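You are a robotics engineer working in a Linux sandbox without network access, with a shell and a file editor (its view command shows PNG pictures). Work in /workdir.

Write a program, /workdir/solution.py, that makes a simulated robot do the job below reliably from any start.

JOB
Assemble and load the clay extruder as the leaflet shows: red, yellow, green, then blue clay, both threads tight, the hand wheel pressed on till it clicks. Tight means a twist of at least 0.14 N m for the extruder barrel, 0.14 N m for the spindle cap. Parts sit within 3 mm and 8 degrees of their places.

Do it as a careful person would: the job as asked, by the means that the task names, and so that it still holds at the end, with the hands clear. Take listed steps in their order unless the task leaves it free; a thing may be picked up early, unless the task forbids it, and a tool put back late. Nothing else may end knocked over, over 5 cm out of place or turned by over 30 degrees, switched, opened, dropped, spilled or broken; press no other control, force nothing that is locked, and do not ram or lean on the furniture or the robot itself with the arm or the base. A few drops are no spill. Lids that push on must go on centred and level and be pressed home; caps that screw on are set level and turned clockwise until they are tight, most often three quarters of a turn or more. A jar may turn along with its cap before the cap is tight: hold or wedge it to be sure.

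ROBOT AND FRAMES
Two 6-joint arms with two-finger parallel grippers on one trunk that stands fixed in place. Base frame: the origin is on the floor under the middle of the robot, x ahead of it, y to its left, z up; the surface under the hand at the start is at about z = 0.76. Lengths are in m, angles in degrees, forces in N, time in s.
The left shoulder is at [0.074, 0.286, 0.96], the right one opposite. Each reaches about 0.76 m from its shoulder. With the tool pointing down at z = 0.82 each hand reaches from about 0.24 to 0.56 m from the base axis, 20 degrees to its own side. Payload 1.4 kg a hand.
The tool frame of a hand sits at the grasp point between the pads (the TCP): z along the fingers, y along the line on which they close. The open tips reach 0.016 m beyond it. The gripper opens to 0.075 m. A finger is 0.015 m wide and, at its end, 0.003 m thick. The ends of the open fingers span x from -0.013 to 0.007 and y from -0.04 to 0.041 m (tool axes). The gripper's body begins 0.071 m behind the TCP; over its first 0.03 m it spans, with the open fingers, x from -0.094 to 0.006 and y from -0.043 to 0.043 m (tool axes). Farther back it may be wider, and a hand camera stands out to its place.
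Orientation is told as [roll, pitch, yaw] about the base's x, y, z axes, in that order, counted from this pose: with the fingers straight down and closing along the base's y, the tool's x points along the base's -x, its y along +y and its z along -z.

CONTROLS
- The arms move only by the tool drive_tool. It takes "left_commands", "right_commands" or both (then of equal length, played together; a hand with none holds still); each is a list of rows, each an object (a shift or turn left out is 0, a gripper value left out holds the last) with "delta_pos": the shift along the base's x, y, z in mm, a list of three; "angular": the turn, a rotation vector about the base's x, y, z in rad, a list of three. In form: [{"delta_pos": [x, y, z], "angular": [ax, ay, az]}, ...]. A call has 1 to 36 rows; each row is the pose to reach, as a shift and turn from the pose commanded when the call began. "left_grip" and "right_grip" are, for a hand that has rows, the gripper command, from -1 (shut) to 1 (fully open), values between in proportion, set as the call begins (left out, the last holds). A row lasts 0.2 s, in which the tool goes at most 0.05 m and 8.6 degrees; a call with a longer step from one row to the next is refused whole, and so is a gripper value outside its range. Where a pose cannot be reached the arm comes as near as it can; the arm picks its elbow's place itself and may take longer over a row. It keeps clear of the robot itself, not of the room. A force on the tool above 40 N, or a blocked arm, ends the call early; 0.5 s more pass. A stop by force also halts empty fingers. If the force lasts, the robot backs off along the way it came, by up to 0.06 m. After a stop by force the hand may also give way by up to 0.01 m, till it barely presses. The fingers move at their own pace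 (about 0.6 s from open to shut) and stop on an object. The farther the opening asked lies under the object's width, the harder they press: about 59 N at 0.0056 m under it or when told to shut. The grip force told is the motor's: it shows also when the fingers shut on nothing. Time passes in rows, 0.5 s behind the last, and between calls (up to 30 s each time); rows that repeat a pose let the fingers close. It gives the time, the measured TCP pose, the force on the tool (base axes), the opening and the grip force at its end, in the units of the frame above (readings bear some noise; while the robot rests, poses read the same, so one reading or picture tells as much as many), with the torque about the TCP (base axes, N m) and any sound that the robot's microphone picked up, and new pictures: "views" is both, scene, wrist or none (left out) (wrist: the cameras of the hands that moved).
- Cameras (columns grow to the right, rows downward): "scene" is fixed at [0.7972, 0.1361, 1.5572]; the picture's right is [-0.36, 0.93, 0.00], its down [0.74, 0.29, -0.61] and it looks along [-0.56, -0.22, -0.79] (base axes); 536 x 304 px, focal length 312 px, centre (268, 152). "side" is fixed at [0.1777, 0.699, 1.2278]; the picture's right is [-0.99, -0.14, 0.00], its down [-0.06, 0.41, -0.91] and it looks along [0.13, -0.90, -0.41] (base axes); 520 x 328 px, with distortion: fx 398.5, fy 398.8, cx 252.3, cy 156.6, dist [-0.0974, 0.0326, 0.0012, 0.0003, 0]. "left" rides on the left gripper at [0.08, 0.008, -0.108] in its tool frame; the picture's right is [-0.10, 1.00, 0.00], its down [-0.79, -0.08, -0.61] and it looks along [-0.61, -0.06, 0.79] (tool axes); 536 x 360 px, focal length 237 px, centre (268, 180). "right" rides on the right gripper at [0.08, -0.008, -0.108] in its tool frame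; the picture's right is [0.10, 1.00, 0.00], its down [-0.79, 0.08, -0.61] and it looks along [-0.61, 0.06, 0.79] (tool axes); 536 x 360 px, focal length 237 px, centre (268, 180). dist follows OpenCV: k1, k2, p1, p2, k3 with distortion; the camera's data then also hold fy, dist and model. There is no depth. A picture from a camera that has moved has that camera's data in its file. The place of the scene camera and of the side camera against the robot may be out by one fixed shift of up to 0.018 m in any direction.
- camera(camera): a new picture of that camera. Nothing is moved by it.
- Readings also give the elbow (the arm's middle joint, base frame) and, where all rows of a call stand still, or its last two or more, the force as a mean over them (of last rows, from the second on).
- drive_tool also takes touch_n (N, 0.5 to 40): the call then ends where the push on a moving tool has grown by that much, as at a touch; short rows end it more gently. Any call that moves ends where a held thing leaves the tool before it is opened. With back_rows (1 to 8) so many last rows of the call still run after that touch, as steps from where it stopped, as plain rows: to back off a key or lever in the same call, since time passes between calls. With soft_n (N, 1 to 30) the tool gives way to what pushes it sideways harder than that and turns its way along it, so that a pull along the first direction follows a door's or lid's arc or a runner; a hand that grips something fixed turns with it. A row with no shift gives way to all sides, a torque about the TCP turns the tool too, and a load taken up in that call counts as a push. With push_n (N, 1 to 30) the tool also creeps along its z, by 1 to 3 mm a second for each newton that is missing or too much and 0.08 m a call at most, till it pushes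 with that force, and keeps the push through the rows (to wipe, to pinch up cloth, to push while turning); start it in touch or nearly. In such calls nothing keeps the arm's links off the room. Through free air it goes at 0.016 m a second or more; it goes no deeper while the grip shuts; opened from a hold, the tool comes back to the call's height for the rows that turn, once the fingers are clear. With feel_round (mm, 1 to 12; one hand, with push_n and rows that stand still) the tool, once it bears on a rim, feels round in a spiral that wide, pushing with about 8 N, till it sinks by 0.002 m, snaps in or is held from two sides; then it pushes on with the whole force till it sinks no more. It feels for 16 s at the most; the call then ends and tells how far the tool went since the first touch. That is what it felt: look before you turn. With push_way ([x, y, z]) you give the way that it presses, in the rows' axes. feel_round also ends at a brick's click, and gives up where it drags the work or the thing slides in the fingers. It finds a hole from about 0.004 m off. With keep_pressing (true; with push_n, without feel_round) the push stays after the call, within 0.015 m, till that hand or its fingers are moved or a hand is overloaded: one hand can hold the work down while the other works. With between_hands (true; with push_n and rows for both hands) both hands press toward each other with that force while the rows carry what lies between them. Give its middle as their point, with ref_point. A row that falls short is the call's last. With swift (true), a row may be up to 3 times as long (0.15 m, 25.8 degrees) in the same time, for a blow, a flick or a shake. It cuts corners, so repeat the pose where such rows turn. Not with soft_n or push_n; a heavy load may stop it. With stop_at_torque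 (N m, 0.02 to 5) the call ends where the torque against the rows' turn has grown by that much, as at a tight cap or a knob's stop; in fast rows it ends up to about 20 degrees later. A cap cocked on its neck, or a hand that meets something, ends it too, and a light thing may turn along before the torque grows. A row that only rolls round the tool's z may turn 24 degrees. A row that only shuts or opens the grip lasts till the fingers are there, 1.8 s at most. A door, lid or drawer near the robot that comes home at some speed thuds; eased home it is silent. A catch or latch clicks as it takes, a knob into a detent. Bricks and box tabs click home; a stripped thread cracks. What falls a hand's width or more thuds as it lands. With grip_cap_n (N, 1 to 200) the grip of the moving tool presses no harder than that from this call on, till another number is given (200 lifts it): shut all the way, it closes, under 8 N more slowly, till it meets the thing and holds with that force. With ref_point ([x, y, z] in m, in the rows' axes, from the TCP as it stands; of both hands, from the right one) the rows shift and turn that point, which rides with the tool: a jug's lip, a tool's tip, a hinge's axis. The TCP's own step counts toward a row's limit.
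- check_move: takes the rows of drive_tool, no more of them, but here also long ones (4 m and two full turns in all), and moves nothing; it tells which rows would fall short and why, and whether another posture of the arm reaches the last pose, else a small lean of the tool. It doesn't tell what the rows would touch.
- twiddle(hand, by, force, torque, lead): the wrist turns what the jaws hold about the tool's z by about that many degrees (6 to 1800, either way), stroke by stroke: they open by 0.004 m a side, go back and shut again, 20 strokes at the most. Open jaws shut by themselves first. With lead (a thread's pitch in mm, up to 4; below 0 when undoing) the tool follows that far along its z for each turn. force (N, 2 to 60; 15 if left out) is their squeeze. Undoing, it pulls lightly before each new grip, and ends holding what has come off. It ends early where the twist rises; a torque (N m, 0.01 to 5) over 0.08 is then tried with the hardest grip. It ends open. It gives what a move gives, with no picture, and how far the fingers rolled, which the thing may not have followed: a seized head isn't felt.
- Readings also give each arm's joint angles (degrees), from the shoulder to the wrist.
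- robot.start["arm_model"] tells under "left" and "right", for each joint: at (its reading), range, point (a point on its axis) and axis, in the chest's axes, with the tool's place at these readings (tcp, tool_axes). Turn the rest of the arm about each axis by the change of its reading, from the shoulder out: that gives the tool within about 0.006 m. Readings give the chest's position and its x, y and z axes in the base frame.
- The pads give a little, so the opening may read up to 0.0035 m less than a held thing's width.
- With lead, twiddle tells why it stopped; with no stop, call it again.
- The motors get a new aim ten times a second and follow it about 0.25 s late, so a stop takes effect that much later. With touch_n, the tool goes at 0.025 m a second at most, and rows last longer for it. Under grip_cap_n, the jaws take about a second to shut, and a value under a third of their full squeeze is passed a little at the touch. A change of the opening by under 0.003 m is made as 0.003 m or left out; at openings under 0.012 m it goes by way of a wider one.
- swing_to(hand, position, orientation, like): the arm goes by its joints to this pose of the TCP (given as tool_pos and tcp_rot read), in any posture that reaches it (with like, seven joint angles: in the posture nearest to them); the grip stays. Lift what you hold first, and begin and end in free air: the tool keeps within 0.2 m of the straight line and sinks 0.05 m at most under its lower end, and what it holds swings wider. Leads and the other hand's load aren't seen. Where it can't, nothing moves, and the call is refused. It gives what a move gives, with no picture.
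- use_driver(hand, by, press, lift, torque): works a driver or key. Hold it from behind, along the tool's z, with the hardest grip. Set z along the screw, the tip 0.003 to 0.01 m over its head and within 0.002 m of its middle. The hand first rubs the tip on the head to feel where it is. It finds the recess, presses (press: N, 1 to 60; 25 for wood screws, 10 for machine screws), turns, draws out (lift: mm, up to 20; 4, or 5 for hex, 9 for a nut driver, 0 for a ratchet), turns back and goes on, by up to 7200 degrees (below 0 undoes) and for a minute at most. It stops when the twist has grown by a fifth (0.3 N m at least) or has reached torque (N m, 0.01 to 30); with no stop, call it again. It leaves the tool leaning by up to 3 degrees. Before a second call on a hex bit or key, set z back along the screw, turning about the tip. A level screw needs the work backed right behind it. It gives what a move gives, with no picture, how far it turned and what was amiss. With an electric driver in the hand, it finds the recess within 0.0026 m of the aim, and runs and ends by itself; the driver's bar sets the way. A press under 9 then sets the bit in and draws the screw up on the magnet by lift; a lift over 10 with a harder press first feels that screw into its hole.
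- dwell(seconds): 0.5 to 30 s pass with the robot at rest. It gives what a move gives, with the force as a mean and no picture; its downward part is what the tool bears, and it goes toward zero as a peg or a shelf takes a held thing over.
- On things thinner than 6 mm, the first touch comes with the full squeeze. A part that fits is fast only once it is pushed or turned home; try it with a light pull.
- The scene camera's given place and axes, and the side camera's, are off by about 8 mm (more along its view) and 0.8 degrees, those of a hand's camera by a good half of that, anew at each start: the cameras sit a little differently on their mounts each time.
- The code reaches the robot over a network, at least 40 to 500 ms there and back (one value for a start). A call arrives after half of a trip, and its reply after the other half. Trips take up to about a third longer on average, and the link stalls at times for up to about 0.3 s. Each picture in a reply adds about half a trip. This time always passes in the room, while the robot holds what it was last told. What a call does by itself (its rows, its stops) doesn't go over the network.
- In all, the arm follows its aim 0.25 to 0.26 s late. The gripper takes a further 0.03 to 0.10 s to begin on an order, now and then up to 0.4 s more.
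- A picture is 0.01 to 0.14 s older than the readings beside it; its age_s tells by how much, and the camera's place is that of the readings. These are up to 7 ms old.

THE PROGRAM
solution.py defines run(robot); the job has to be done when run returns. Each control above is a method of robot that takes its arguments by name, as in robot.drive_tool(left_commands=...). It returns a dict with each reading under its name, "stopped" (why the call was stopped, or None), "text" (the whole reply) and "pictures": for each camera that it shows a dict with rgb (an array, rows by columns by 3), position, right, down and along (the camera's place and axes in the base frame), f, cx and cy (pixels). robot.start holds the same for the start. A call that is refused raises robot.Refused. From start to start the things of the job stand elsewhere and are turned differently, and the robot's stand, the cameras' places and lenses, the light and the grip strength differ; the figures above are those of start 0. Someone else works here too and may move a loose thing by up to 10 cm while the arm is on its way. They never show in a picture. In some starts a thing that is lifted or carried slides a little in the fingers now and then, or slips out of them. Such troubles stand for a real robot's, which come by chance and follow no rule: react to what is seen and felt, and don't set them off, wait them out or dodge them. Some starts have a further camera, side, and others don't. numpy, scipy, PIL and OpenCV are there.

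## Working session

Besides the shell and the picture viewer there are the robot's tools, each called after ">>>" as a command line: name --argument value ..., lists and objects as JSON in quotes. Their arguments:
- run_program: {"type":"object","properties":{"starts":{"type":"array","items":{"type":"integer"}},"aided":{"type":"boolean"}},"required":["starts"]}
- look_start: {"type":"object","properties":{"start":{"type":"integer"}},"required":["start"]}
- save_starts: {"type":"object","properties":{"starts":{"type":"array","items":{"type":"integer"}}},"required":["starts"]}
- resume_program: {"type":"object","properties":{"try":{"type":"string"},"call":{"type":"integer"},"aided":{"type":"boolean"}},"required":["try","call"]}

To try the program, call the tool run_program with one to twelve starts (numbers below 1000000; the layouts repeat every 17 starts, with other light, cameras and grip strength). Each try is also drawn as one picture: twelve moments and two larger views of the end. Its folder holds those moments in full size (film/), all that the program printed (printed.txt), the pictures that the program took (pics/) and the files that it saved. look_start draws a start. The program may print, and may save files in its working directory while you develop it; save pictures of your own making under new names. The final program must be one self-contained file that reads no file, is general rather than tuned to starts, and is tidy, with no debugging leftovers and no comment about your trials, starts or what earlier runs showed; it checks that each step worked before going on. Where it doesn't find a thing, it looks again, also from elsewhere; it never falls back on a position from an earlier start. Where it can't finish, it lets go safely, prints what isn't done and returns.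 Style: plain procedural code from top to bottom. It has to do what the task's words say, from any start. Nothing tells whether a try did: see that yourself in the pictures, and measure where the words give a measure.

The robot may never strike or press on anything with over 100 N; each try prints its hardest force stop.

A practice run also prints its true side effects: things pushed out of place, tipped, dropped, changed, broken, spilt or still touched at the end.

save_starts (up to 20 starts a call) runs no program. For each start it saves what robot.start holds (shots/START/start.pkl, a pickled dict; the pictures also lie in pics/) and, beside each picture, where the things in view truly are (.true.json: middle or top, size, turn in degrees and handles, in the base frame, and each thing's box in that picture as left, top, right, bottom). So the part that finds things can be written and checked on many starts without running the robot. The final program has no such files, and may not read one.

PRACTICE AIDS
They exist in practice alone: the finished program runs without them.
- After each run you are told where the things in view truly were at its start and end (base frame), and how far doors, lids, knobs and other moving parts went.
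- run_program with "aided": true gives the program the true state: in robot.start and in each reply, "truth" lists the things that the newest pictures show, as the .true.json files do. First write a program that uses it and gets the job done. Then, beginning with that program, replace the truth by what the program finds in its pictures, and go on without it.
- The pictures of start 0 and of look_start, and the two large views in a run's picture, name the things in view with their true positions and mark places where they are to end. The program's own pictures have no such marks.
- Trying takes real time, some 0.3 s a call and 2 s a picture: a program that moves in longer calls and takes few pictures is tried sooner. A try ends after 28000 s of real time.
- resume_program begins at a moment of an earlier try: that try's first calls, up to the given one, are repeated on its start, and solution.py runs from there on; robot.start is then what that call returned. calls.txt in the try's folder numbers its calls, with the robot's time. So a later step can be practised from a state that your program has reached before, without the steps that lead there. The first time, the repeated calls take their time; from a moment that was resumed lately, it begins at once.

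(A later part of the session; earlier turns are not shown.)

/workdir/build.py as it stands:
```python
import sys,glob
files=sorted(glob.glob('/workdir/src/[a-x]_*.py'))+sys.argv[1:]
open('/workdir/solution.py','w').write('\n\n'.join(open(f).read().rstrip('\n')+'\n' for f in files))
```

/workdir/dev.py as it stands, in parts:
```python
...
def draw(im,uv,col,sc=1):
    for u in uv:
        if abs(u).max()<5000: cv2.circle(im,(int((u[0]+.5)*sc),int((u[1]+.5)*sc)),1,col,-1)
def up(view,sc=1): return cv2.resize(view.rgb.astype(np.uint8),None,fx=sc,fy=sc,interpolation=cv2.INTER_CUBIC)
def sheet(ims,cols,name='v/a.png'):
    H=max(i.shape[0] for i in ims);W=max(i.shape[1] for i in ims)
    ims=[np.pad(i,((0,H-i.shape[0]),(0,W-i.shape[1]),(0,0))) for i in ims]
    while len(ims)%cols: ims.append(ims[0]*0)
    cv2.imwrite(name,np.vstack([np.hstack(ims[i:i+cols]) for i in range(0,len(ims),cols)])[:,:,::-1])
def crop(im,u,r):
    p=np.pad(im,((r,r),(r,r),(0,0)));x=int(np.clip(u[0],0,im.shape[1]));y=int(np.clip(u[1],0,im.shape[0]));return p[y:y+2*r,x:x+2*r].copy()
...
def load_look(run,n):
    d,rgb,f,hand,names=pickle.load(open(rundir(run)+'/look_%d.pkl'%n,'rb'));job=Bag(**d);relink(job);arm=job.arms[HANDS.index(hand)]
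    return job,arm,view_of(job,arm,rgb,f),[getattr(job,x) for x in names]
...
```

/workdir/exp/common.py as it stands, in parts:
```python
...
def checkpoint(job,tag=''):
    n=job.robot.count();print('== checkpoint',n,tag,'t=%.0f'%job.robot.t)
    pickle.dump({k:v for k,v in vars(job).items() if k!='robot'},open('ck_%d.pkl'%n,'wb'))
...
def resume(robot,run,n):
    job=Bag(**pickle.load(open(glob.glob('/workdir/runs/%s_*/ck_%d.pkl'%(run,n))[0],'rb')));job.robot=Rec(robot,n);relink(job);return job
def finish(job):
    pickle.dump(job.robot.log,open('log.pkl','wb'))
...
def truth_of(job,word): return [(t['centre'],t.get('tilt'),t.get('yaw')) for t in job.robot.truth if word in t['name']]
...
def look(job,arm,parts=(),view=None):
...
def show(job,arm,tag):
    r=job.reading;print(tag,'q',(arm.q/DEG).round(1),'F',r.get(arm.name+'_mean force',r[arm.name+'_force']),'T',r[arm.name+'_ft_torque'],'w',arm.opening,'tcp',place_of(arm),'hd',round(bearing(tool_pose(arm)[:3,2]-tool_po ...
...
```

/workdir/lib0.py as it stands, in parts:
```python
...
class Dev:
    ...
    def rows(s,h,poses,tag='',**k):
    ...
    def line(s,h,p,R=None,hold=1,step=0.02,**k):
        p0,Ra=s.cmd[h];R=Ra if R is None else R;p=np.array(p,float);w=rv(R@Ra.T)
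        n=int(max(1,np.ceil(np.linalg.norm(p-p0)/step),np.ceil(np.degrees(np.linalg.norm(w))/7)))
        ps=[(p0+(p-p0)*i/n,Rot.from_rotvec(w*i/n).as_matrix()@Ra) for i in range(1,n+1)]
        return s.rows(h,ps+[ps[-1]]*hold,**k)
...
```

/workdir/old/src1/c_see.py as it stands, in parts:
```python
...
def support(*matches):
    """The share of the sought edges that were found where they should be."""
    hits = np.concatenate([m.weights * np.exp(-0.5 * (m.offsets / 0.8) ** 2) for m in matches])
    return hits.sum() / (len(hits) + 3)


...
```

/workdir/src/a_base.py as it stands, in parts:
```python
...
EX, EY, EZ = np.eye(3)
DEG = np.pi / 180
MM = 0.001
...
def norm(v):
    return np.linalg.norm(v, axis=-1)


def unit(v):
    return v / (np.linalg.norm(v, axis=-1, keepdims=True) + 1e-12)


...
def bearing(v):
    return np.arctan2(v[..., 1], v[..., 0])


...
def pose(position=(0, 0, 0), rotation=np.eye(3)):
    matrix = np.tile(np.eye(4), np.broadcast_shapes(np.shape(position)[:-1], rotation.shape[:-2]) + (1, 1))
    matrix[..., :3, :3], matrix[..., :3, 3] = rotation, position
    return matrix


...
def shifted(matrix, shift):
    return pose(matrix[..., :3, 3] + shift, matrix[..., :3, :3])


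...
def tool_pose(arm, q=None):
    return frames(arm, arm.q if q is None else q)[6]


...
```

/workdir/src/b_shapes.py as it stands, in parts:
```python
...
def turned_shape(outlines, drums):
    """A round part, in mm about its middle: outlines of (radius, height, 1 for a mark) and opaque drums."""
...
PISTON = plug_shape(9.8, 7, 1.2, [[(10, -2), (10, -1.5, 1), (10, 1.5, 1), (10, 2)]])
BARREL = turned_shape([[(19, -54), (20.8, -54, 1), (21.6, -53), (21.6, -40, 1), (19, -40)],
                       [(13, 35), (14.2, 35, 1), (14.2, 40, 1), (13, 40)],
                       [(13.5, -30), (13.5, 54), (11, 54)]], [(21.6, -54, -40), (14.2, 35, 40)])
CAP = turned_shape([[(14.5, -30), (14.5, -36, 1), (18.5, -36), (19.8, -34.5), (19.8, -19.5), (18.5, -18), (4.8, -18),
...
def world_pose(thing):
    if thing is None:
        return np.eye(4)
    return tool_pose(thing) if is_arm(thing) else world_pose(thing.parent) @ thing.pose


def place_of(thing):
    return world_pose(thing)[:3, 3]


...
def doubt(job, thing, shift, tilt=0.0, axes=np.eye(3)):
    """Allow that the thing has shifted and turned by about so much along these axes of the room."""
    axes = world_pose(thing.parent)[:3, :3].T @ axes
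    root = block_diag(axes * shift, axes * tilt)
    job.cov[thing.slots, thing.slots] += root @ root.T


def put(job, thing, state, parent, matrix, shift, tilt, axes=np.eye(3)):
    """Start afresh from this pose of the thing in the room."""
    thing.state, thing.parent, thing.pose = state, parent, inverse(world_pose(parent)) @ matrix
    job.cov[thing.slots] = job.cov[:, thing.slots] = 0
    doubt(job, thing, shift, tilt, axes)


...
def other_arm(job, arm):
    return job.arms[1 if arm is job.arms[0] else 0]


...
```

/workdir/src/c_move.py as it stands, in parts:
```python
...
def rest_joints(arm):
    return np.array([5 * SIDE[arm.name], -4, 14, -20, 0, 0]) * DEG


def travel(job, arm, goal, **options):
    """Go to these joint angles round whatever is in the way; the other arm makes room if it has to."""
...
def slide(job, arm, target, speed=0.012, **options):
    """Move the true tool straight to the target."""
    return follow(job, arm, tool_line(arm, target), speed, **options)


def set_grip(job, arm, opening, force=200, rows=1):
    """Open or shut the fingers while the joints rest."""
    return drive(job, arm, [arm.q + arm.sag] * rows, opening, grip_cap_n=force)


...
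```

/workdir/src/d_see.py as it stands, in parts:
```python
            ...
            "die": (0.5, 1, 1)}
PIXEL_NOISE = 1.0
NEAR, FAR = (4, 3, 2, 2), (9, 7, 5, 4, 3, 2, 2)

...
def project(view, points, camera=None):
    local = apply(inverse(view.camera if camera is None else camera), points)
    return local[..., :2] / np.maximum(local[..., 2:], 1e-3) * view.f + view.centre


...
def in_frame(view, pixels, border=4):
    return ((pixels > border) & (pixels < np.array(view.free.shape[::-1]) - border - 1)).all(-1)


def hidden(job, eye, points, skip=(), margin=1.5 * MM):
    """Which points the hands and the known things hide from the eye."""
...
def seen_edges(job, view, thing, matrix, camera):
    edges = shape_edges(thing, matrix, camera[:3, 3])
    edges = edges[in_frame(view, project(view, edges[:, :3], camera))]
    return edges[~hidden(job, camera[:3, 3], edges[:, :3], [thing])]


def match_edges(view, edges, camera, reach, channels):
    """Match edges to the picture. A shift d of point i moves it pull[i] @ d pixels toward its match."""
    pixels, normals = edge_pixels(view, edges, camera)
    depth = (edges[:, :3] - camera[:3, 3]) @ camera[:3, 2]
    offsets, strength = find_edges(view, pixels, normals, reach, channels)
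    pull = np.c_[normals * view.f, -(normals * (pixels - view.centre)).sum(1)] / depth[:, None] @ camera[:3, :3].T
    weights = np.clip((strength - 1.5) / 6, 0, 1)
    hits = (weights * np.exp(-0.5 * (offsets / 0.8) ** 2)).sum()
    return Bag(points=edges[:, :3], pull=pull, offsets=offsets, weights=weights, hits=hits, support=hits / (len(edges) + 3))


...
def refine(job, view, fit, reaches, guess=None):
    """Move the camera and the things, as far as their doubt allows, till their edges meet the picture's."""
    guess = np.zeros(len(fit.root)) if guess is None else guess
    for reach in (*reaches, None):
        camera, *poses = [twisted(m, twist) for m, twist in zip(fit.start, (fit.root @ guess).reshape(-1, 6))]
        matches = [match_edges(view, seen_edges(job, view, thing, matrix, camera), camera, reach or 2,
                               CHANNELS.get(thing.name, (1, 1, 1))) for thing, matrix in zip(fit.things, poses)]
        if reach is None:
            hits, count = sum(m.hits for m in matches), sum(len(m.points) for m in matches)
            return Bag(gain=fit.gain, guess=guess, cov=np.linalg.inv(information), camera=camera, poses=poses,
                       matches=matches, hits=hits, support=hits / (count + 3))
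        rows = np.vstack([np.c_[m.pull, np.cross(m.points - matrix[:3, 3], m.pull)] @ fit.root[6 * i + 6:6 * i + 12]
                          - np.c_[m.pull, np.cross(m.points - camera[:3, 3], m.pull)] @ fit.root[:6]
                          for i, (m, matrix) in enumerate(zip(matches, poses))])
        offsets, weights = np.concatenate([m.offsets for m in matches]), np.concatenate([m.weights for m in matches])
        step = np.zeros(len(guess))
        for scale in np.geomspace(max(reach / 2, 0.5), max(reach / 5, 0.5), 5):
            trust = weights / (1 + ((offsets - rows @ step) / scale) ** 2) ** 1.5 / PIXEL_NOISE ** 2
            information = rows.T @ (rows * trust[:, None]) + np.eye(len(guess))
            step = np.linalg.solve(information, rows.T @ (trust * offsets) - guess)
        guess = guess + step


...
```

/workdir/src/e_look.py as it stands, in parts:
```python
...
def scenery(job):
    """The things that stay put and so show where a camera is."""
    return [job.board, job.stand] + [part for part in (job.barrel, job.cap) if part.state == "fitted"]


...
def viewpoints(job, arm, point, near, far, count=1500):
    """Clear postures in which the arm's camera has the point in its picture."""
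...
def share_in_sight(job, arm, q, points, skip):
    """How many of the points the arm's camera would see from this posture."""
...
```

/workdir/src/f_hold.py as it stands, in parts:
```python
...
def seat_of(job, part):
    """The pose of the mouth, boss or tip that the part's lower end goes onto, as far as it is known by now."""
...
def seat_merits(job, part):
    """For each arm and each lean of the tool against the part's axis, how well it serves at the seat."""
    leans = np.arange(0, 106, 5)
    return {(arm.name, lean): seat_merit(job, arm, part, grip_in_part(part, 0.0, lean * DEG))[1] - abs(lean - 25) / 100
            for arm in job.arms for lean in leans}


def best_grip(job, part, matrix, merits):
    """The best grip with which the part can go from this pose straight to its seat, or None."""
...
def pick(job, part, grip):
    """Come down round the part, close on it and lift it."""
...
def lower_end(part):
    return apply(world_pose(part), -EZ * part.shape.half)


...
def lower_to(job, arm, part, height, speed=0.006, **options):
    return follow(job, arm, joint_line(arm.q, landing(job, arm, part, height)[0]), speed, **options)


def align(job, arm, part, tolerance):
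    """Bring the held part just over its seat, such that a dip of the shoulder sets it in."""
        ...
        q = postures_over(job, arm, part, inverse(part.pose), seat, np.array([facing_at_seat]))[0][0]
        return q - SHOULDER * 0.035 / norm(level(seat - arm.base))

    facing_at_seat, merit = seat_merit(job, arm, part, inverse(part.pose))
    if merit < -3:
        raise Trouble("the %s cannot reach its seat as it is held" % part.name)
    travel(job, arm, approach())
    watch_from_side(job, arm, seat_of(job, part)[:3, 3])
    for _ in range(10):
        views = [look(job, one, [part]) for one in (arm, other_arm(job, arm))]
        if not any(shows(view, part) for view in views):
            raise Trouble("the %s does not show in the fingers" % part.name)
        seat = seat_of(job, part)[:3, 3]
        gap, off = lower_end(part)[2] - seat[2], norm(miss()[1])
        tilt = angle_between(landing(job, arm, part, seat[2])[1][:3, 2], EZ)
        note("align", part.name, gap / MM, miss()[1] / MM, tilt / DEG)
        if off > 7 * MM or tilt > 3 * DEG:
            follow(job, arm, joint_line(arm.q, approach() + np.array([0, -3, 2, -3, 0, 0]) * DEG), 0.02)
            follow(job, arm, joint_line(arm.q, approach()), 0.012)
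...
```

View /workdir/v/a.png

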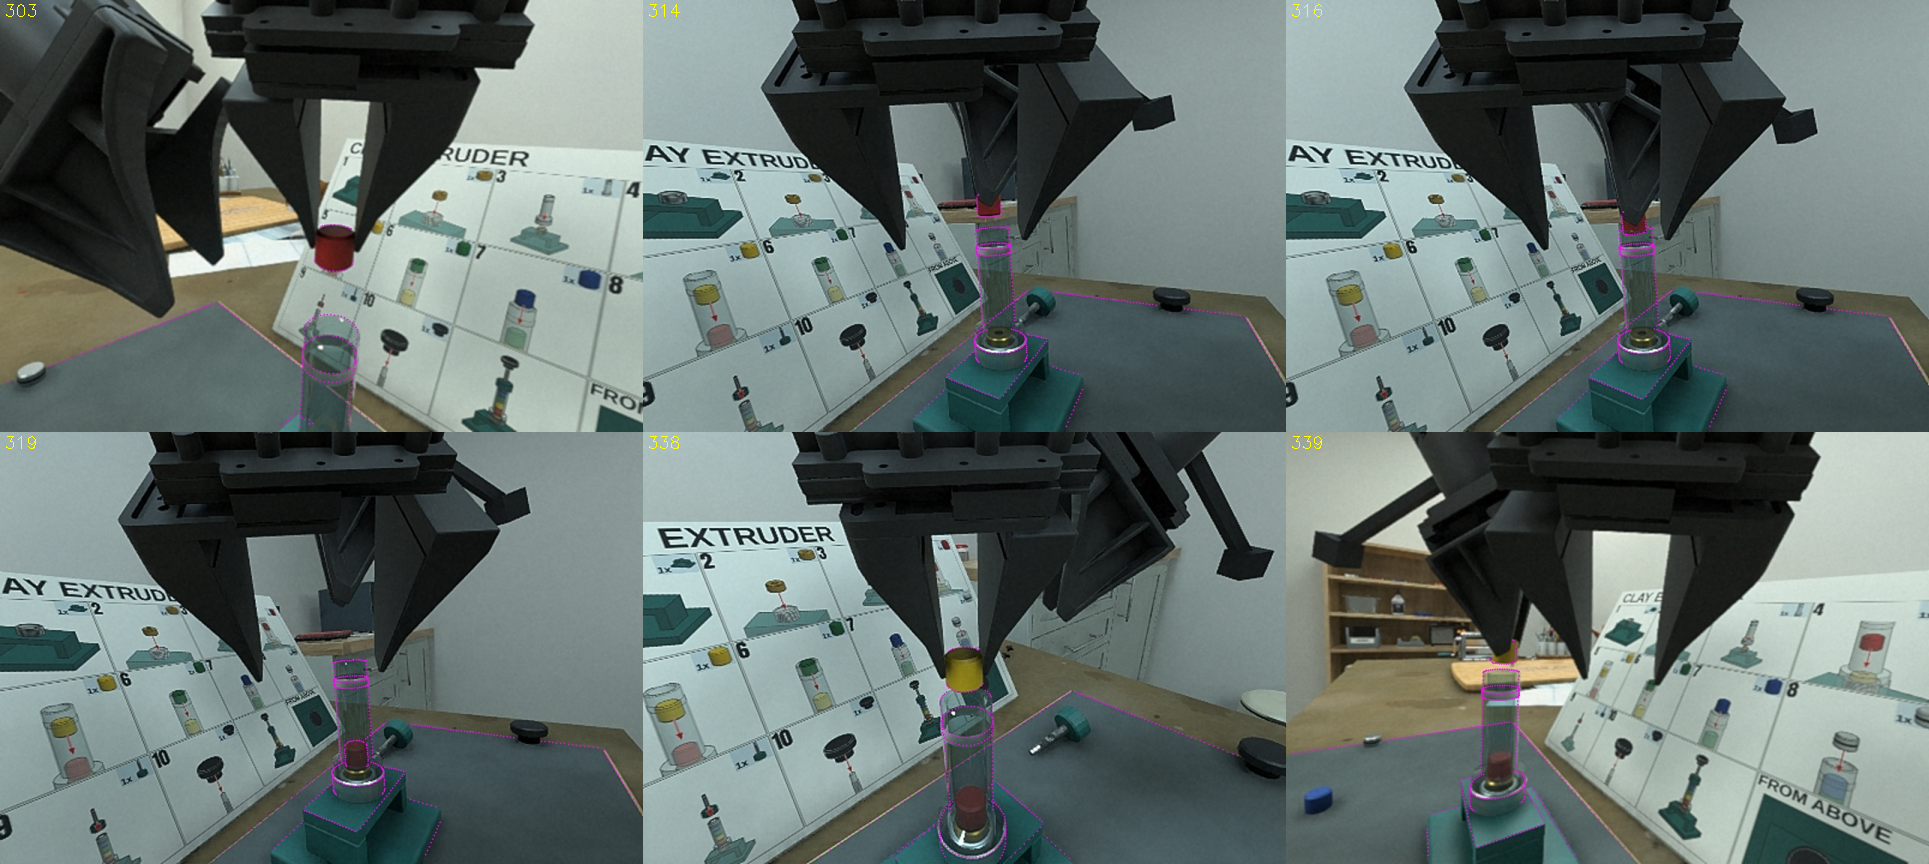

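```bash
cd /workdir && cat raw.py; cat > z.py <<'EOF'
from dev import *
# z.py RUN N[:names] ... zoom about the parts
run=sys.argv[1];ims=[];R=int(sys.argv[2])
for a in sys.argv[3:]:
    job,arm,v,parts=load_look(run,int(a.split(':')[0]))
    look(job,arm,parts,v);print(a,{k:round(x,2) for k,x in v.support.items()})
    target=getattr(job,a.split(':')[1]) if ':' in a else parts[0]
    sc=int(round(280/R));im=up(v,sc);raw=im.copy()
    for th in scenery(job)+parts: draw(im,project(v,seen_edges(job,v,th,world_pose(th),v.camera)[:,:3]),(255,0,255),sc)
    u=(project(v,place_of(target))+.5)*sc
    ims+=[crop(raw,u,R*sc)[::-1,::-1],crop(im,u,R*sc)[::-1,::-1]]
sheet(ims,4)
EOF
python z.py 017 40 338 339 313 314
```

```text
from dev import *
def zoom(v,pts,overlay=None,size=560,pad=14):
    u=project(v,pts);lo=np.maximum(u.min(0)-pad,0).astype(int);hi=np.minimum(u.max(0)+pad,[536,360]).astype(int);sc=size/max(hi-lo)
    im=cv2.resize(v.rgb[lo[1]:hi[1],lo[0]:hi[0]].astype(np.uint8),None,fx=sc,fy=sc,interpolation=cv2.INTER_CUBIC)
    if overlay is not None: draw(im,project(v,overlay)-lo,(255,0,0),sc)
    return im[::-1,::-1]
if __name__=='__main__':
    ims=[];name=sys.argv[2]
    for n in sys.argv[3:]:
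        job,arm,v,parts=load_look(sys.argv[1],int(n));th=getattr(job,name);look(job,arm,parts,v);print(v.support)
        e=seen_edges(job,v,th,world_pose(th),v.camera)[:,:3];ims+=[zoom(v,e),zoom(v,e,e)]
    sheet(ims,4)
338 {'mat': np.float64(0.94), 'stand': np.float64(0.63), 'barrel': np.float64(0.66), 'yellow': np.float64(0.86)}
339 {'mat': np.float64(0.92), 'stand': np.float64(0.77), 'barrel': np.float64(0.63), 'yellow': np.float64(0.45)}
313 {'mat': np.float64(0.87), 'stand': np.float64(0.39), 'barrel': np.float64(0.64), 'red': np.float64(0.86)}
314 {'mat': np.float64(0.8), 'stand': np.float64(0.85), 'barrel': np.float64(0.62), 'red': np.float64(0.44)}
```

View /workdir/v/a.png

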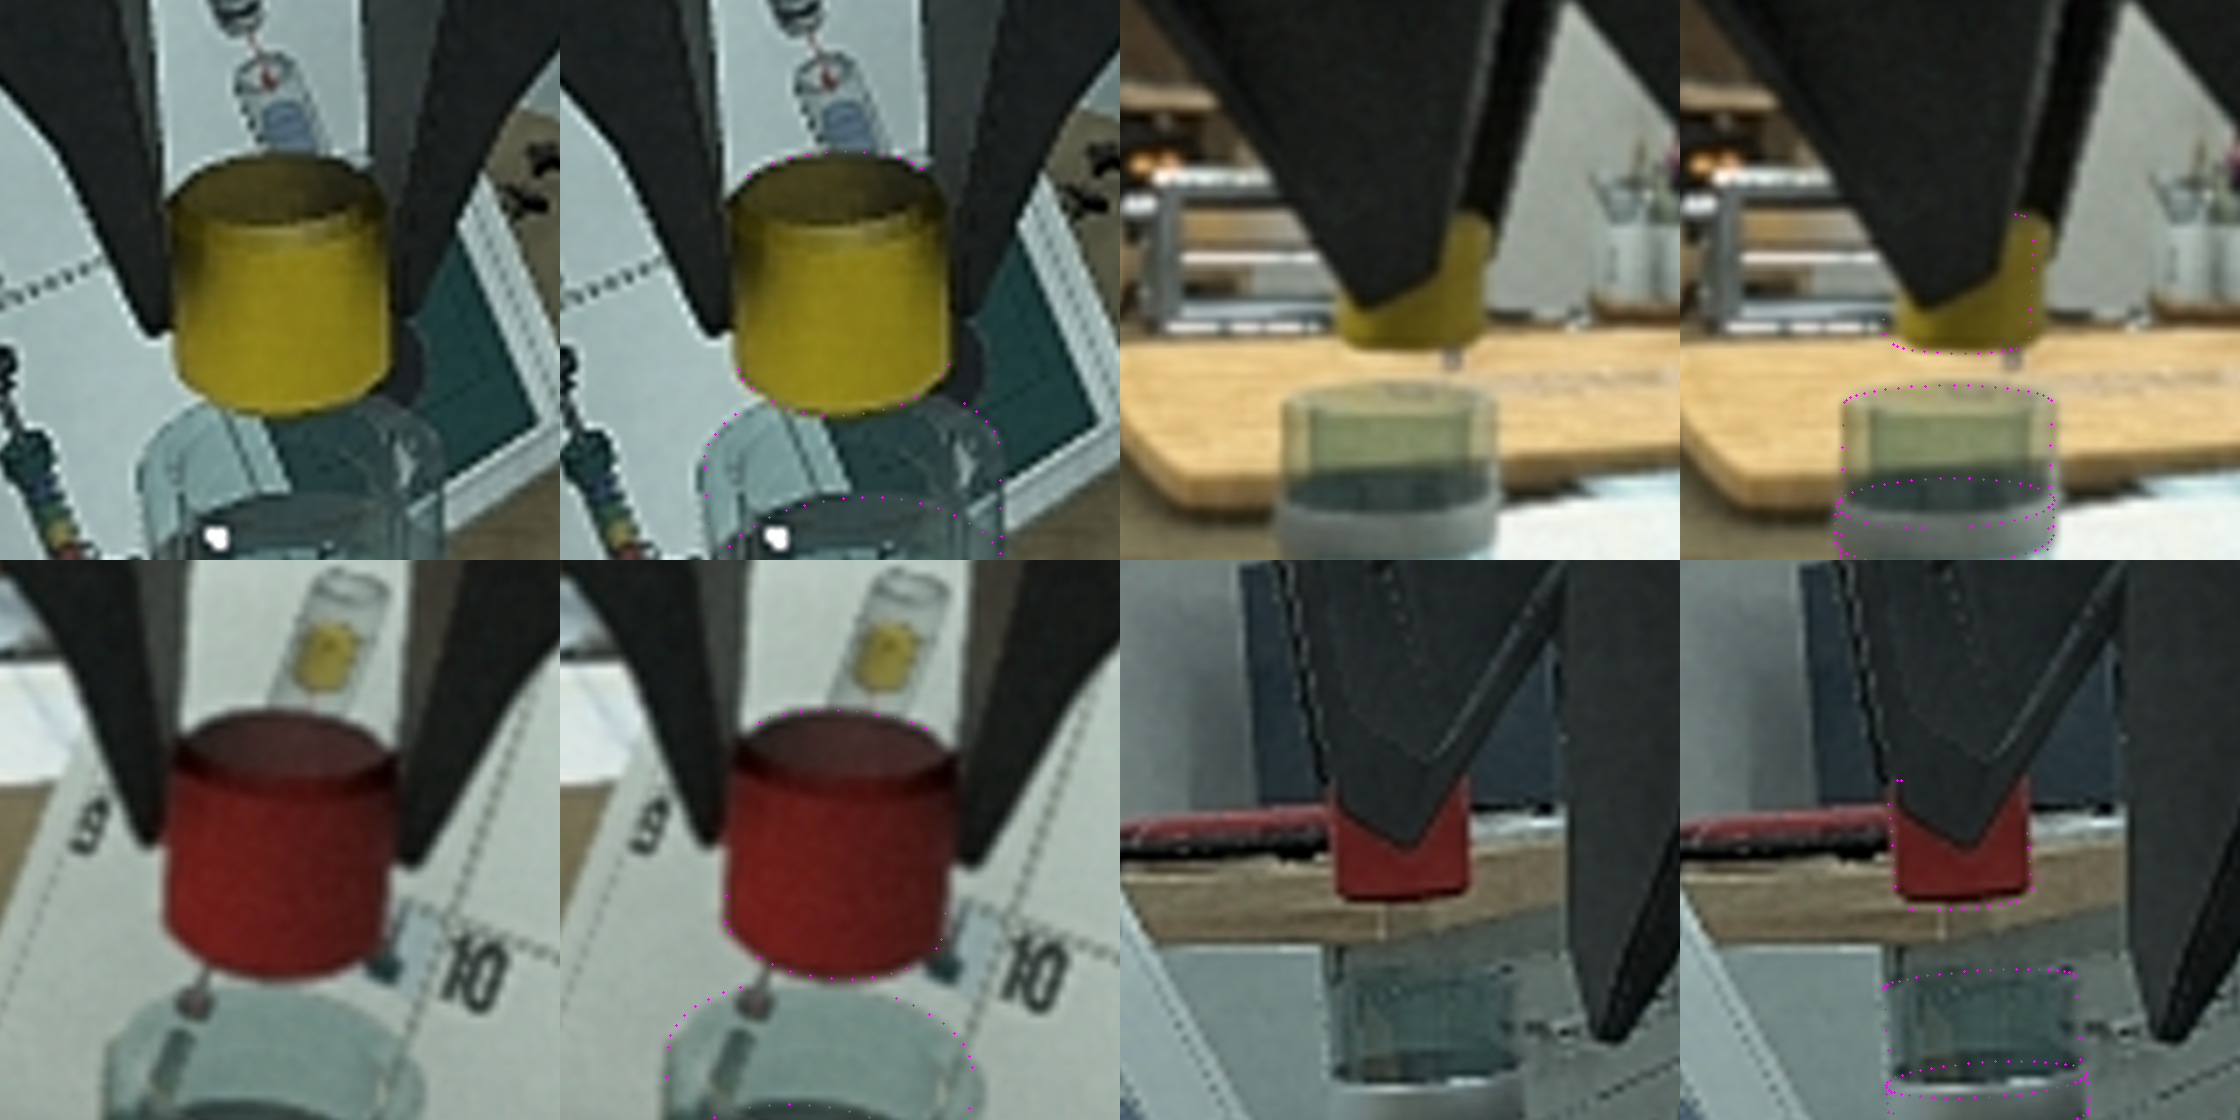

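```bash
cd /workdir && cat > t20.py <<'EOF'
from dev import *
import os
import matplotlib;matplotlib.use('Agg');import matplotlib.pyplot as plt
ns=sorted(int(f.split('_')[-1][:-4]) for f in glob.glob('runs/017*/look_*.pkl'))
rs=np.arange(8,24,.25);zs=np.arange(-58,58,.25)
A=np.linspace(0,2*np.pi,48,endpoint=False)
acc=np.zeros((3,len(zs),len(rs)));cnt=np.zeros_like(acc)+1e-6
for n in ns:
    job,arm,v,parts=load_look('017',n)
    job.barrel.state='lost';doubt(job,arm.camera,1.5*MM,.3*DEG)
    look(job,arm,[],v);eye=v.camera[:3,3];B=world_pose(job.stand)@pose(EZ*.1)
    d=norm(eye-B[:3,3]);print(n,v.support,round(d,3),round(np.arcsin(unit(eye-B[:3,3])[2])/DEG),B[:3,3])
    if min(v.support.values())<.7 or d>.26: continue
    gx,gy=(cv2.Sobel(v.image,cv2.CV_32F,*o,scale=1/8) for o in((1,0),(0,1)))
    b=bearing(eye-B[:3,3])
    for k,angs in enumerate([np.linspace(-.9,.9,15),np.pi+np.linspace(-.9,.9,15),np.array([1.5,-1.5])]):
        a=b+angs;R,Z,Aa=np.meshgrid(rs*MM,zs*MM,a)
        P=np.stack([R*np.cos(Aa),R*np.sin(Aa),Z],-1)+B[:3,3];T=np.stack([-np.sin(Aa),np.cos(Aa),0*Aa],-1) if k<2 else EZ+0*P
        u=project(v,P);t=unit(project(v,P+1e-4*T)-u);nn=t[...,::-1]*[1,-1]
        ok=in_frame(v,u)&~hidden(job,eye,P.reshape(-1,3),[job.stand]+job.parts).reshape(R.shape)
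        g=u.reshape(len(zs),-1,2).astype(np.float32)
        s=norm(cv2.remap(gx,g,None,1).reshape(*R.shape,3)*nn[...,:1]+cv2.remap(gy,g,None,1).reshape(*R.shape,3)*nn[...,1:])
        acc[k]+=(np.sqrt(s)*ok).sum(-1);cnt[k]+=ok.sum(-1)
f,ax=plt.subplots(1,3,figsize=(15,16))
for k in range(3):
    ax[k].imshow(acc[k]/cnt[k],origin='lower',extent=[rs[0],rs[-1],zs[0],zs[-1]],aspect=.6);ax[k].set_yticks(np.arange(-56,58,2));ax[k].set_xticks(np.arange(8,24,1));ax[k].set_title(['near','far','side'][k])
plt.tight_layout();plt.savefig('v/a.png',dpi=90)
EOF
python t20.py
```

```text
Traceback (most recent call last):
  File "/workdir/t20.py", line 3, in <module>
    import matplotlib;matplotlib.use('Agg');import matplotlib.pyplot as plt
    ^^^^^^^^^^^^^^^^^
ModuleNotFoundError: No module named 'matplotlib'
```

```bash
cd /workdir && python - <<'EOF'
s=open('t20.py').read()
s=s.replace("import matplotlib;matplotlib.use('Agg');import matplotlib.pyplot as plt\n","")
s=s[:s.index("f,ax=plt")]+'''
def heat(M,rs,zs,sx=6,sz=3):
    M=np.clip((M-np.percentile(M,2))/(M.max()-np.percentile(M,2)),0,1)
    im=cv2.applyColorMap((cv2.resize(M[::-1],None,fx=sx,fy=sz,interpolation=cv2.INTER_LINEAR)*255).astype(np.uint8),cv2.COLORMAP_VIRIDIS)[:,:,::-1]
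    im=np.pad(im,((0,25),(40,0),(0,0)),constant_values=255).copy()
    for i,z in enumerate(zs[::-1]):
        if z%2==0: cv2.putText(im,'%d'%z,(0,int((i+.5)*sz)+4),0,.4,(0,0,0),1);cv2.line(im,(34,int((i+.5)*sz)),(44,int((i+.5)*sz)),(255,0,0))
    for i,r in enumerate(rs):
        if r%1==0: cv2.putText(im,'%d'%r,(int(40+(i+.5)*sx)-7,im.shape[0]-5),0,.35,(0,0,0),1);cv2.line(im,(int(40+(i+.5)*sx),im.shape[0]-30),(int(40+(i+.5)*sx),im.shape[0]-18),(255,0,0))
    return im
sheet([heat(acc[k]/cnt[k],rs,zs) for k in range(3)],3)
'''
open('t20.py','w').write(s)
EOF
python t20.py
```

```text
293 {'mat': np.float64(0.858821128960936), 'stand': np.float64(0.7533006476609275)} 0.181 4 [0.471  0.0082 0.869 ]
295 {'mat': np.float64(0.8698196544916742), 'stand': np.float64(0.7826729260271112)} 0.235 6 [0.4705 0.0099 0.869 ]
297 {'mat': np.float64(0.8367451859259544), 'stand': np.float64(0.7512176090872204)} 0.24 -8 [0.4702 0.01   0.869 ]
303 {'mat': np.float64(0.9048623419479143), 'stand': np.float64(0.47836204860874315)} 0.195 49 [0.4703 0.0089 0.869 ]
304 {'mat': np.float64(0.893020543180134), 'stand': np.float64(0.8463042871539131)} 0.251 19 [0.4707 0.0086 0.869 ]
313 {'mat': np.float64(0.935849985433909), 'stand': np.float64(0.552201838866048)} 0.186 45 [0.4706 0.0084 0.869 ]
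314 {'mat': np.float64(0.8831043810987144), 'stand': np.float64(0.8319517736054459)} 0.251 19 [0.4707 0.0084 0.869 ]
316 {'mat': np.float64(0.8965232831257276), 'stand': np.float64(0.8235253455658255)} 0.251 19 [0.4708 0.0085 0.869 ]
319 {'mat': np.float64(0.9043936689224843), 'stand': np.float64(0.801904690352192)} 0.251 19 [0.4709 0.0085 0.869 ]
321 {'mat': np.float64(0.9399445577171388), 'stand': np.float64(0.8798944696740661)} 0.286 6 [0.471  0.0082 0.869 ]
323 {'mat': np.float64(0.8773711207650666), 'stand': np.float64(0.8624057025364632)} 0.282 -5 [0.471  0.0079 0.869 ]
330 {'mat': np.float64(0.8955980820246027), 'stand': np.float64(0.6621950034748072)} 0.206 49 [0.471  0.0079 0.869 ]
331 {'mat': np.float64(0.9401371444124127), 'stand': np.float64(0.7742261388019552)} 0.264 23 [0.4711 0.008  0.869 ]
335 {'mat': np.float64(0.930373934833816), 'stand': np.float64(0.6798748869278359)} 0.189 46 [0.4712 0.0079 0.869 ]
336 {'mat': np.float64(0.9318960203471196), 'stand': np.float64(0.7669610606525622)} 0.263 22 [0.4712 0.0079 0.869 ]
338 {'mat': np.float64(0.9374239765474698), 'stand': np.float64(0.7440637354182097)} 0.189 46 [0.4713 0.0079 0.869 ]
339 {'mat': np.float64(0.9354922628216404), 'stand': np.float64(0.7741606421208878)} 0.263 22 [0.4713 0.008  0.869 ]
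341 {'mat': np.float64(0.9408996861805361), 'stand': np.float64(0.7774424674238856)} 0.263 22 [0.4714 0.008  0.869 ]
344 {'mat': np.float64(0.9078990750780596), 'stand': np.float64(0.7956028902058347)} 0.263 23 [0.4714 0.008  0.869 ]
```

View /workdir/v/a.png

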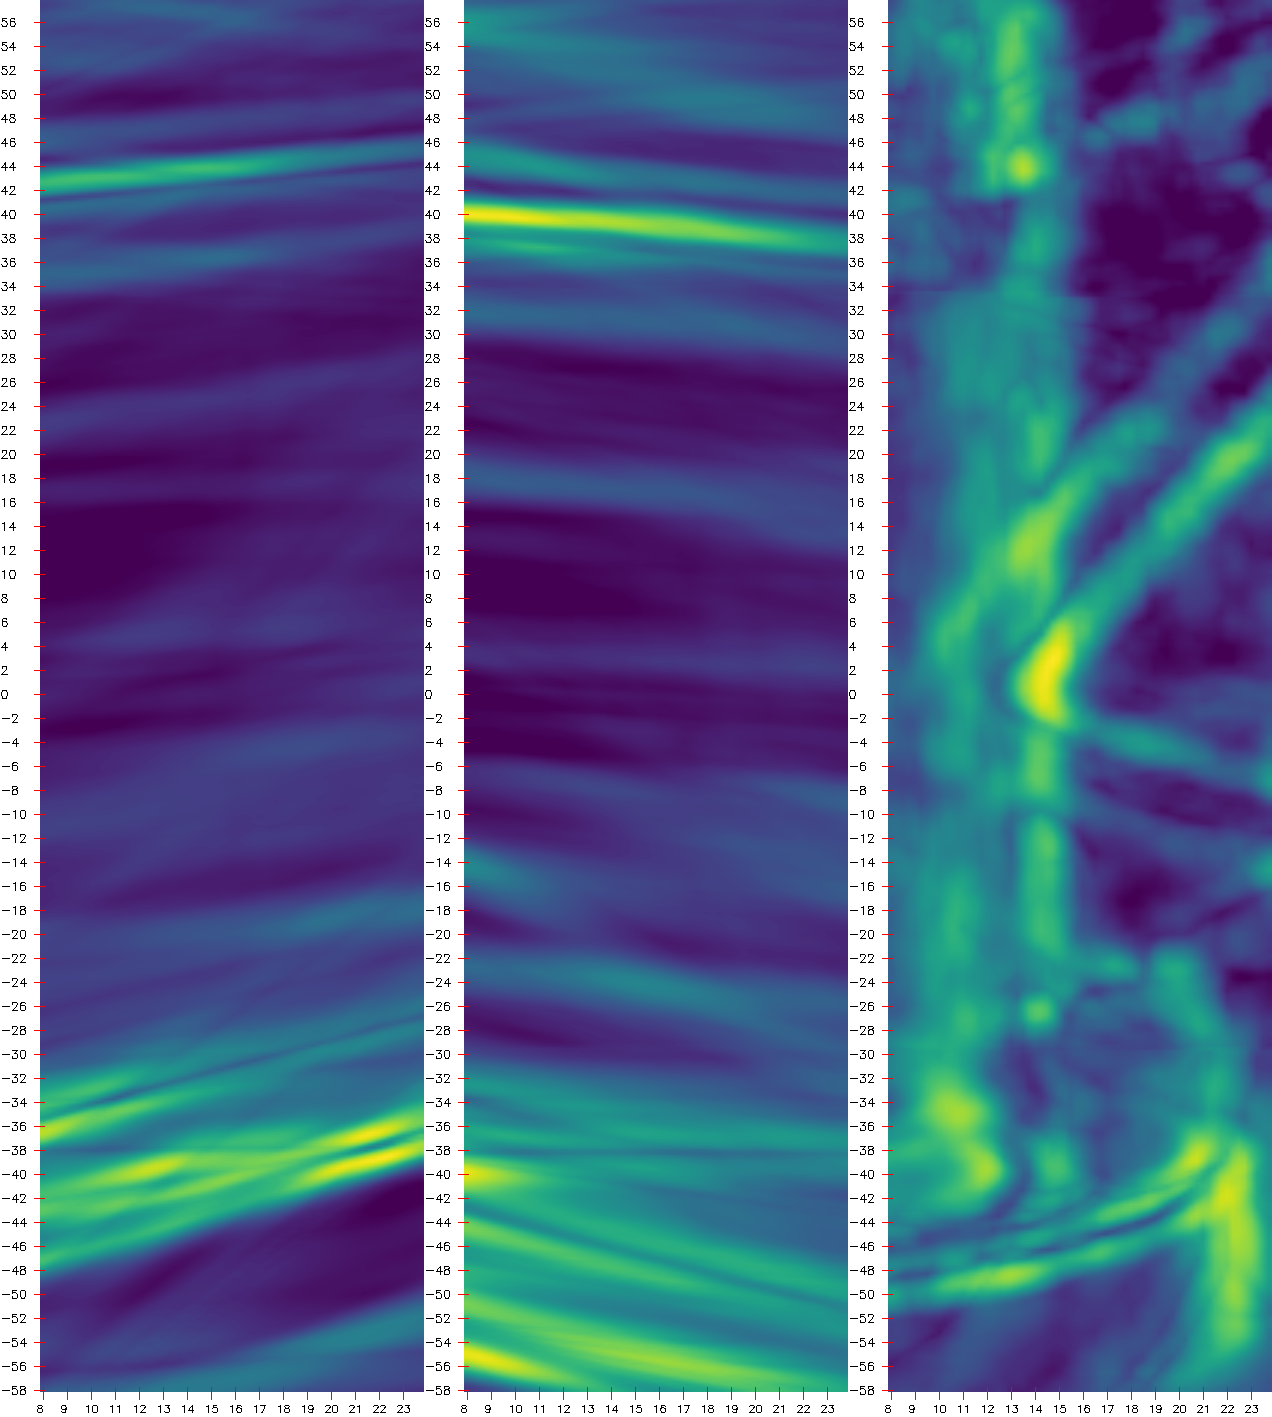

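```bash
cd /workdir && python - <<'EOF'
s=open('src/d_see.py').read()
s=s.replace("""    return Bag(points=edges[:, :3], pull=pull, offsets=offsets, weights=weights, hits=hits, support=hits / (len(edges) + 3))
""","""    spread = pixels - pixels.sum(0) / max(len(pixels), 1)
    swell = (normals * spread).sum(1) / np.sqrt((spread ** 2).sum() / max(len(pixels), 1) + 1)
    return Bag(points=edges[:, :3], pull=pull, offsets=offsets, weights=weights, hits=hits, support=hits / (len(edges) + 3),
               bias=np.c_[normals, swell] * PIXEL_BIAS)
""")
s=s.replace("PIXEL_NOISE = 1.0\n","PIXEL_NOISE, PIXEL_BIAS = 1.0, np.array([0.2, 0.2, 0.6])\n")
s=s.replace('''"""Match edges to the picture. A shift d of point i moves it pull[i] @ d pixels toward its match."""''','''"""Match edges to the picture. A shift d of point i moves it pull[i] @ d pixels toward its match;
    all matches may share a small bias in place and size."""''')
s=s.replace("cov=np.linalg.inv(information), camera","cov=np.linalg.inv(information)[:len(guess), :len(guess)], camera")
s=s.replace("""        step = np.zeros(len(guess))
""","""        rows = np.hstack([rows, block_diag(*[m.bias for m in matches])])
        step = np.zeros(rows.shape[1])
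""")
s=s.replace("""+ np.eye(len(guess))
            step = np.linalg.solve(information, rows.T @ (trust * offsets) - guess)
        guess = guess + step""","""+ np.eye(len(step))
            step = np.linalg.solve(information, rows.T @ (trust * offsets) - np.r_[guess, np.zeros(3 * len(matches))])
        guess = guess + step[:len(guess)]""")
open('src/d_see.py','w').write(s)
s=open('src/b_shapes.py').read()
s=s.replace("""BARREL = turned_shape([[(19, -54), (20.8, -54, 1), (21.6, -53), (21.6, -40, 1), (19, -40)],
                       [(13, 35), (14.2, 35, 1), (14.2, 40, 1), (13, 40)],
                       [(13.5, -30), (13.5, 54), (11, 54)]], [(21.6, -54, -40), (14.2, 35, 40)])""","""BARREL = turned_shape([[(19, -54), (21.2, -54, 1), (22, -53), (22, -39, 1), (19, -39)],
                       [(13, 36), (14.6, 36, 1), (14.6, 42, 1), (13, 42)],
                       [(14.2, -30), (14.2, 36)], [(13.2, 42), (13.2, 54), (11, 54)]], [(22, -54, -39), (14.6, 36, 42)])""")
open('src/b_shapes.py','w').write(s)
s=open('src/f_hold.py').read()
s=s.replace("""    for _ in range(10):
        views =""","""    for _ in range(10):
        doubt(job, part, np.array([1, 0.4, 1]) * MM, np.array([0.3, 1, 0.3]) * DEG, tool_pose(arm)[:3, :3])
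        views =""")
open('src/f_hold.py','w').write(s)
EOF
python - <<'EOF'
from dev import *
for n in (330,331,339):
    job,arm,v,parts=load_look('017',n)
    if n==339: doubt(job,parts[0],1.5*MM,DEG)
    look(job,arm,parts,v);print(v.support,place_of(parts[0]),place_of(job.barrel))
import json
for t in json.load(open('shots/10/pics/000_scene.true.json'))['things']: print(t)
EOF
cat > exp/e10.py <<'EOF'
def drop_in(job,part,height):
    t=time.process_time()
    g=best_grip(job,part,world_pose(part),seat_merits(job,part));print(g.arm.name,g.lean/DEG,g.q/DEG,g.merit,time.process_time()-t);arm=g.arm;o=other_arm(job,arm)
    pick(job,part,g);print('width',g.arm.opening,job.reading[arm.name+'_grasp_force']);checkpoint(job,'picked')
    align(job,g.arm,part,.7*MM);print([t for t in job.robot.truth if t['centre'][2]>.92 and 'leaflet' not in t['name']],truth_of(job,'barrel'),place_of(part));checkpoint(job,'aligned');show(job,arm,'aligned')
    r=lower_to(job,g.arm,part,seat_of(job,part)[2,3]-part.bare+1*MM,free=False);show(job,arm,'low');print(lower_end(part))
    look(job,o,[part]);print([t['centre'] for t in job.robot.truth if t['centre'][2]>.83 and 'leaflet' not in t['name']])
    set_grip(job,g.arm,part.width+.014,rows=3);g.arm.held=None
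    put(job,part,'fitted',job.stand,world_pose(job.stand)@pose(EZ*height),np.array([.7,.7,1.5])*MM,np.ones(3)*DEG)
    slide(job,g.arm,shifted(tool_pose(g.arm),EZ*.04),.02);look(job,o,[part]);print([(t['name'],t['centre'],t.get('tilt')) for t in job.robot.truth if t['centre'][2]>.83 and 'leaflet' not in t['name']]);checkpoint(job,part.name+' in')
def closeups(job,point,els,parts=()):
    for arm in job.arms:
        for el,d in els:
            Q=viewpoints(job,arm,point,d-.015,d+.015,4000)
            if not len(Q): continue
            e=unit((tool_pose(arm,Q)@arm.camera.pose)[:,:3,3]-point);i=np.argsort(abs(np.arcsin(e[:,2])-el*DEG))[:8]
            i=max(i,key=lambda k:share_in_sight(job,arm,Q[k],point+np.outer(np.linspace(-.06,.05,8),EZ),job.parts+[job.stand]))
            try: travel(job,arm,Q[i]);look(job,arm,parts)
            except Trouble as t: print(t)
        travel(job,arm,rest_joints(arm))
def run(robot):
    job=resume(robot,'017',344);L,R=job.arms
    try:
        closeups(job,place_of(job.barrel),[(0,.15),(20,.15),(45,.16)]);checkpoint(job,'seen')
        for i,c in ((2,'green'),(3,'blue')):
            drop_in(job,getattr(job,c),.0655+.009+.018*i)
        drop_in(job,job.piston,.0655+.072+.007)
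    except Exception: traceback.print_exc(file=__import__('sys').stdout)
    finish(job)
EOF
python build.py exp/common.py exp/e10.py
```

```text
{'mat': np.float64(0.8914063746518147), 'stand': np.float64(0.7645609759295321), 'barrel': np.float64(0.7092923930475229), 'yellow': np.float64(0.866485699533799)} [0.4712 0.0073 0.9691] [0.4707 0.008  0.8699]
{'mat': np.float64(0.8303985752307723), 'stand': np.float64(0.8317650998451237), 'barrel': np.float64(0.721167612085428), 'yellow': np.float64(0.5203175699178033)} [0.4718 0.0075 0.9686] [0.4708 0.0078 0.8699]
{'mat': np.float64(0.8766250305568808), 'stand': np.float64(0.8153443708595166), 'barrel': np.float64(0.7078047120624169), 'yellow': np.float64(0.7924987737169258)} [0.473  0.0074 0.9412] [0.471  0.0078 0.8699]
{'name': 'brass die', 'centre': [0.332, -0.037, 0.774], 'size': [0.022, 0.022, 0.011], 'yaw': 174.0, 'tilt': 0, 'foot_top_z': [0.769, 0.78], 'box': [252, 152, 261, 161]}
{'name': 'clay pellet', 'centre': [0.436, -0.088, 0.778], 'size': [0.019, 0.019, 0.018], 'yaw': 75.0, 'tilt': 0, 'foot_top_z': [0.769, 0.787], 'box': [226, 188, 235, 197]}
{'name': 'clay pellet', 'centre': [0.342, 0.085, 0.778], 'size': [0.019, 0.019, 0.018], 'yaw': 78.0, 'tilt': 0, 'foot_top_z': [0.769, 0.787], 'box': [299, 161, 307, 170]}
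{'name': 'clay pellet', 'centre': [0.303, 0.038, 0.778], 'size': [0.019, 0.019, 0.018], 'yaw': 2.0, 'tilt': 0, 'foot_top_z': [0.769, 0.787], 'box': [283, 144, 290, 153]}
{'name': 'clay pellet', 'centre': [0.335, 0.146, 0.778], 'size': [0.019, 0.019, 0.018], 'yaw': -7.0, 'tilt': 0, 'foot_top_z': [0.769, 0.787], 'box': [323, 161, 331, 170]}
{'name': 'piston', 'centre': [0.362, 0.293, 0.776], 'size': [0.02, 0.02, 0.014], 'yaw': 60.0, 'tilt': 0, 'foot_top_z': [0.769, 0.783], 'box': [379, 179, 389, 188]}
{'name': 'extruder barrel', 'centre': [0.416, 0.244, 0.788], 'size': [0.044, 0.044, 0.108], 'yaw': 92.0, 'tilt': 95, 'foot_top_z': [0.761, 0.815], 'box': [341, 190, 388, 209]}
{'name': 'spindle cap', 'centre': [0.512, -0.156, 0.783], 'size': [0.04, 0.04, 0.072], 'yaw': 75.0, 'tilt': 107, 'foot_top_z': [0.753, 0.812], 'box': [181, 206, 211, 226]}
{'name': 'hand wheel', 'centre': [0.351, -0.278, 0.782], 'size': [0.044, 0.044, 0.026], 'yaw': -65.0, 'tilt': 0, 'foot_top_z': [0.769, 0.795], 'box': [154, 141, 171, 159]}
{'name': 'extruder board', 'centre': [0.42, 0.01, 0.764], 'size': [0.6, 0.3, 0.009], 'yaw': -90.0, 'tilt': 0, 'foot_top_z': [0.76, 0.769], 'box': [141, 124, 391, 270]}
{'name': 'extruder stand', 'centre': [0.47, 0.01, 0.799], 'size': [0.12, 0.1, 0.06], 'yaw': -90.0, 'tilt': 0, 'foot_top_z': [0.769, 0.829], 'box': [240, 188, 294, 235]}
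{'name': 'extruder leaflet', 'centre': [0.7, -0.003, 0.893], 'size': [0.42, 0.193, 0.265], 'yaw': -86.0, 'tilt': 0, 'foot_top_z': [0.76, 1.025], 'box': [139, 261, 349, 304]}
```

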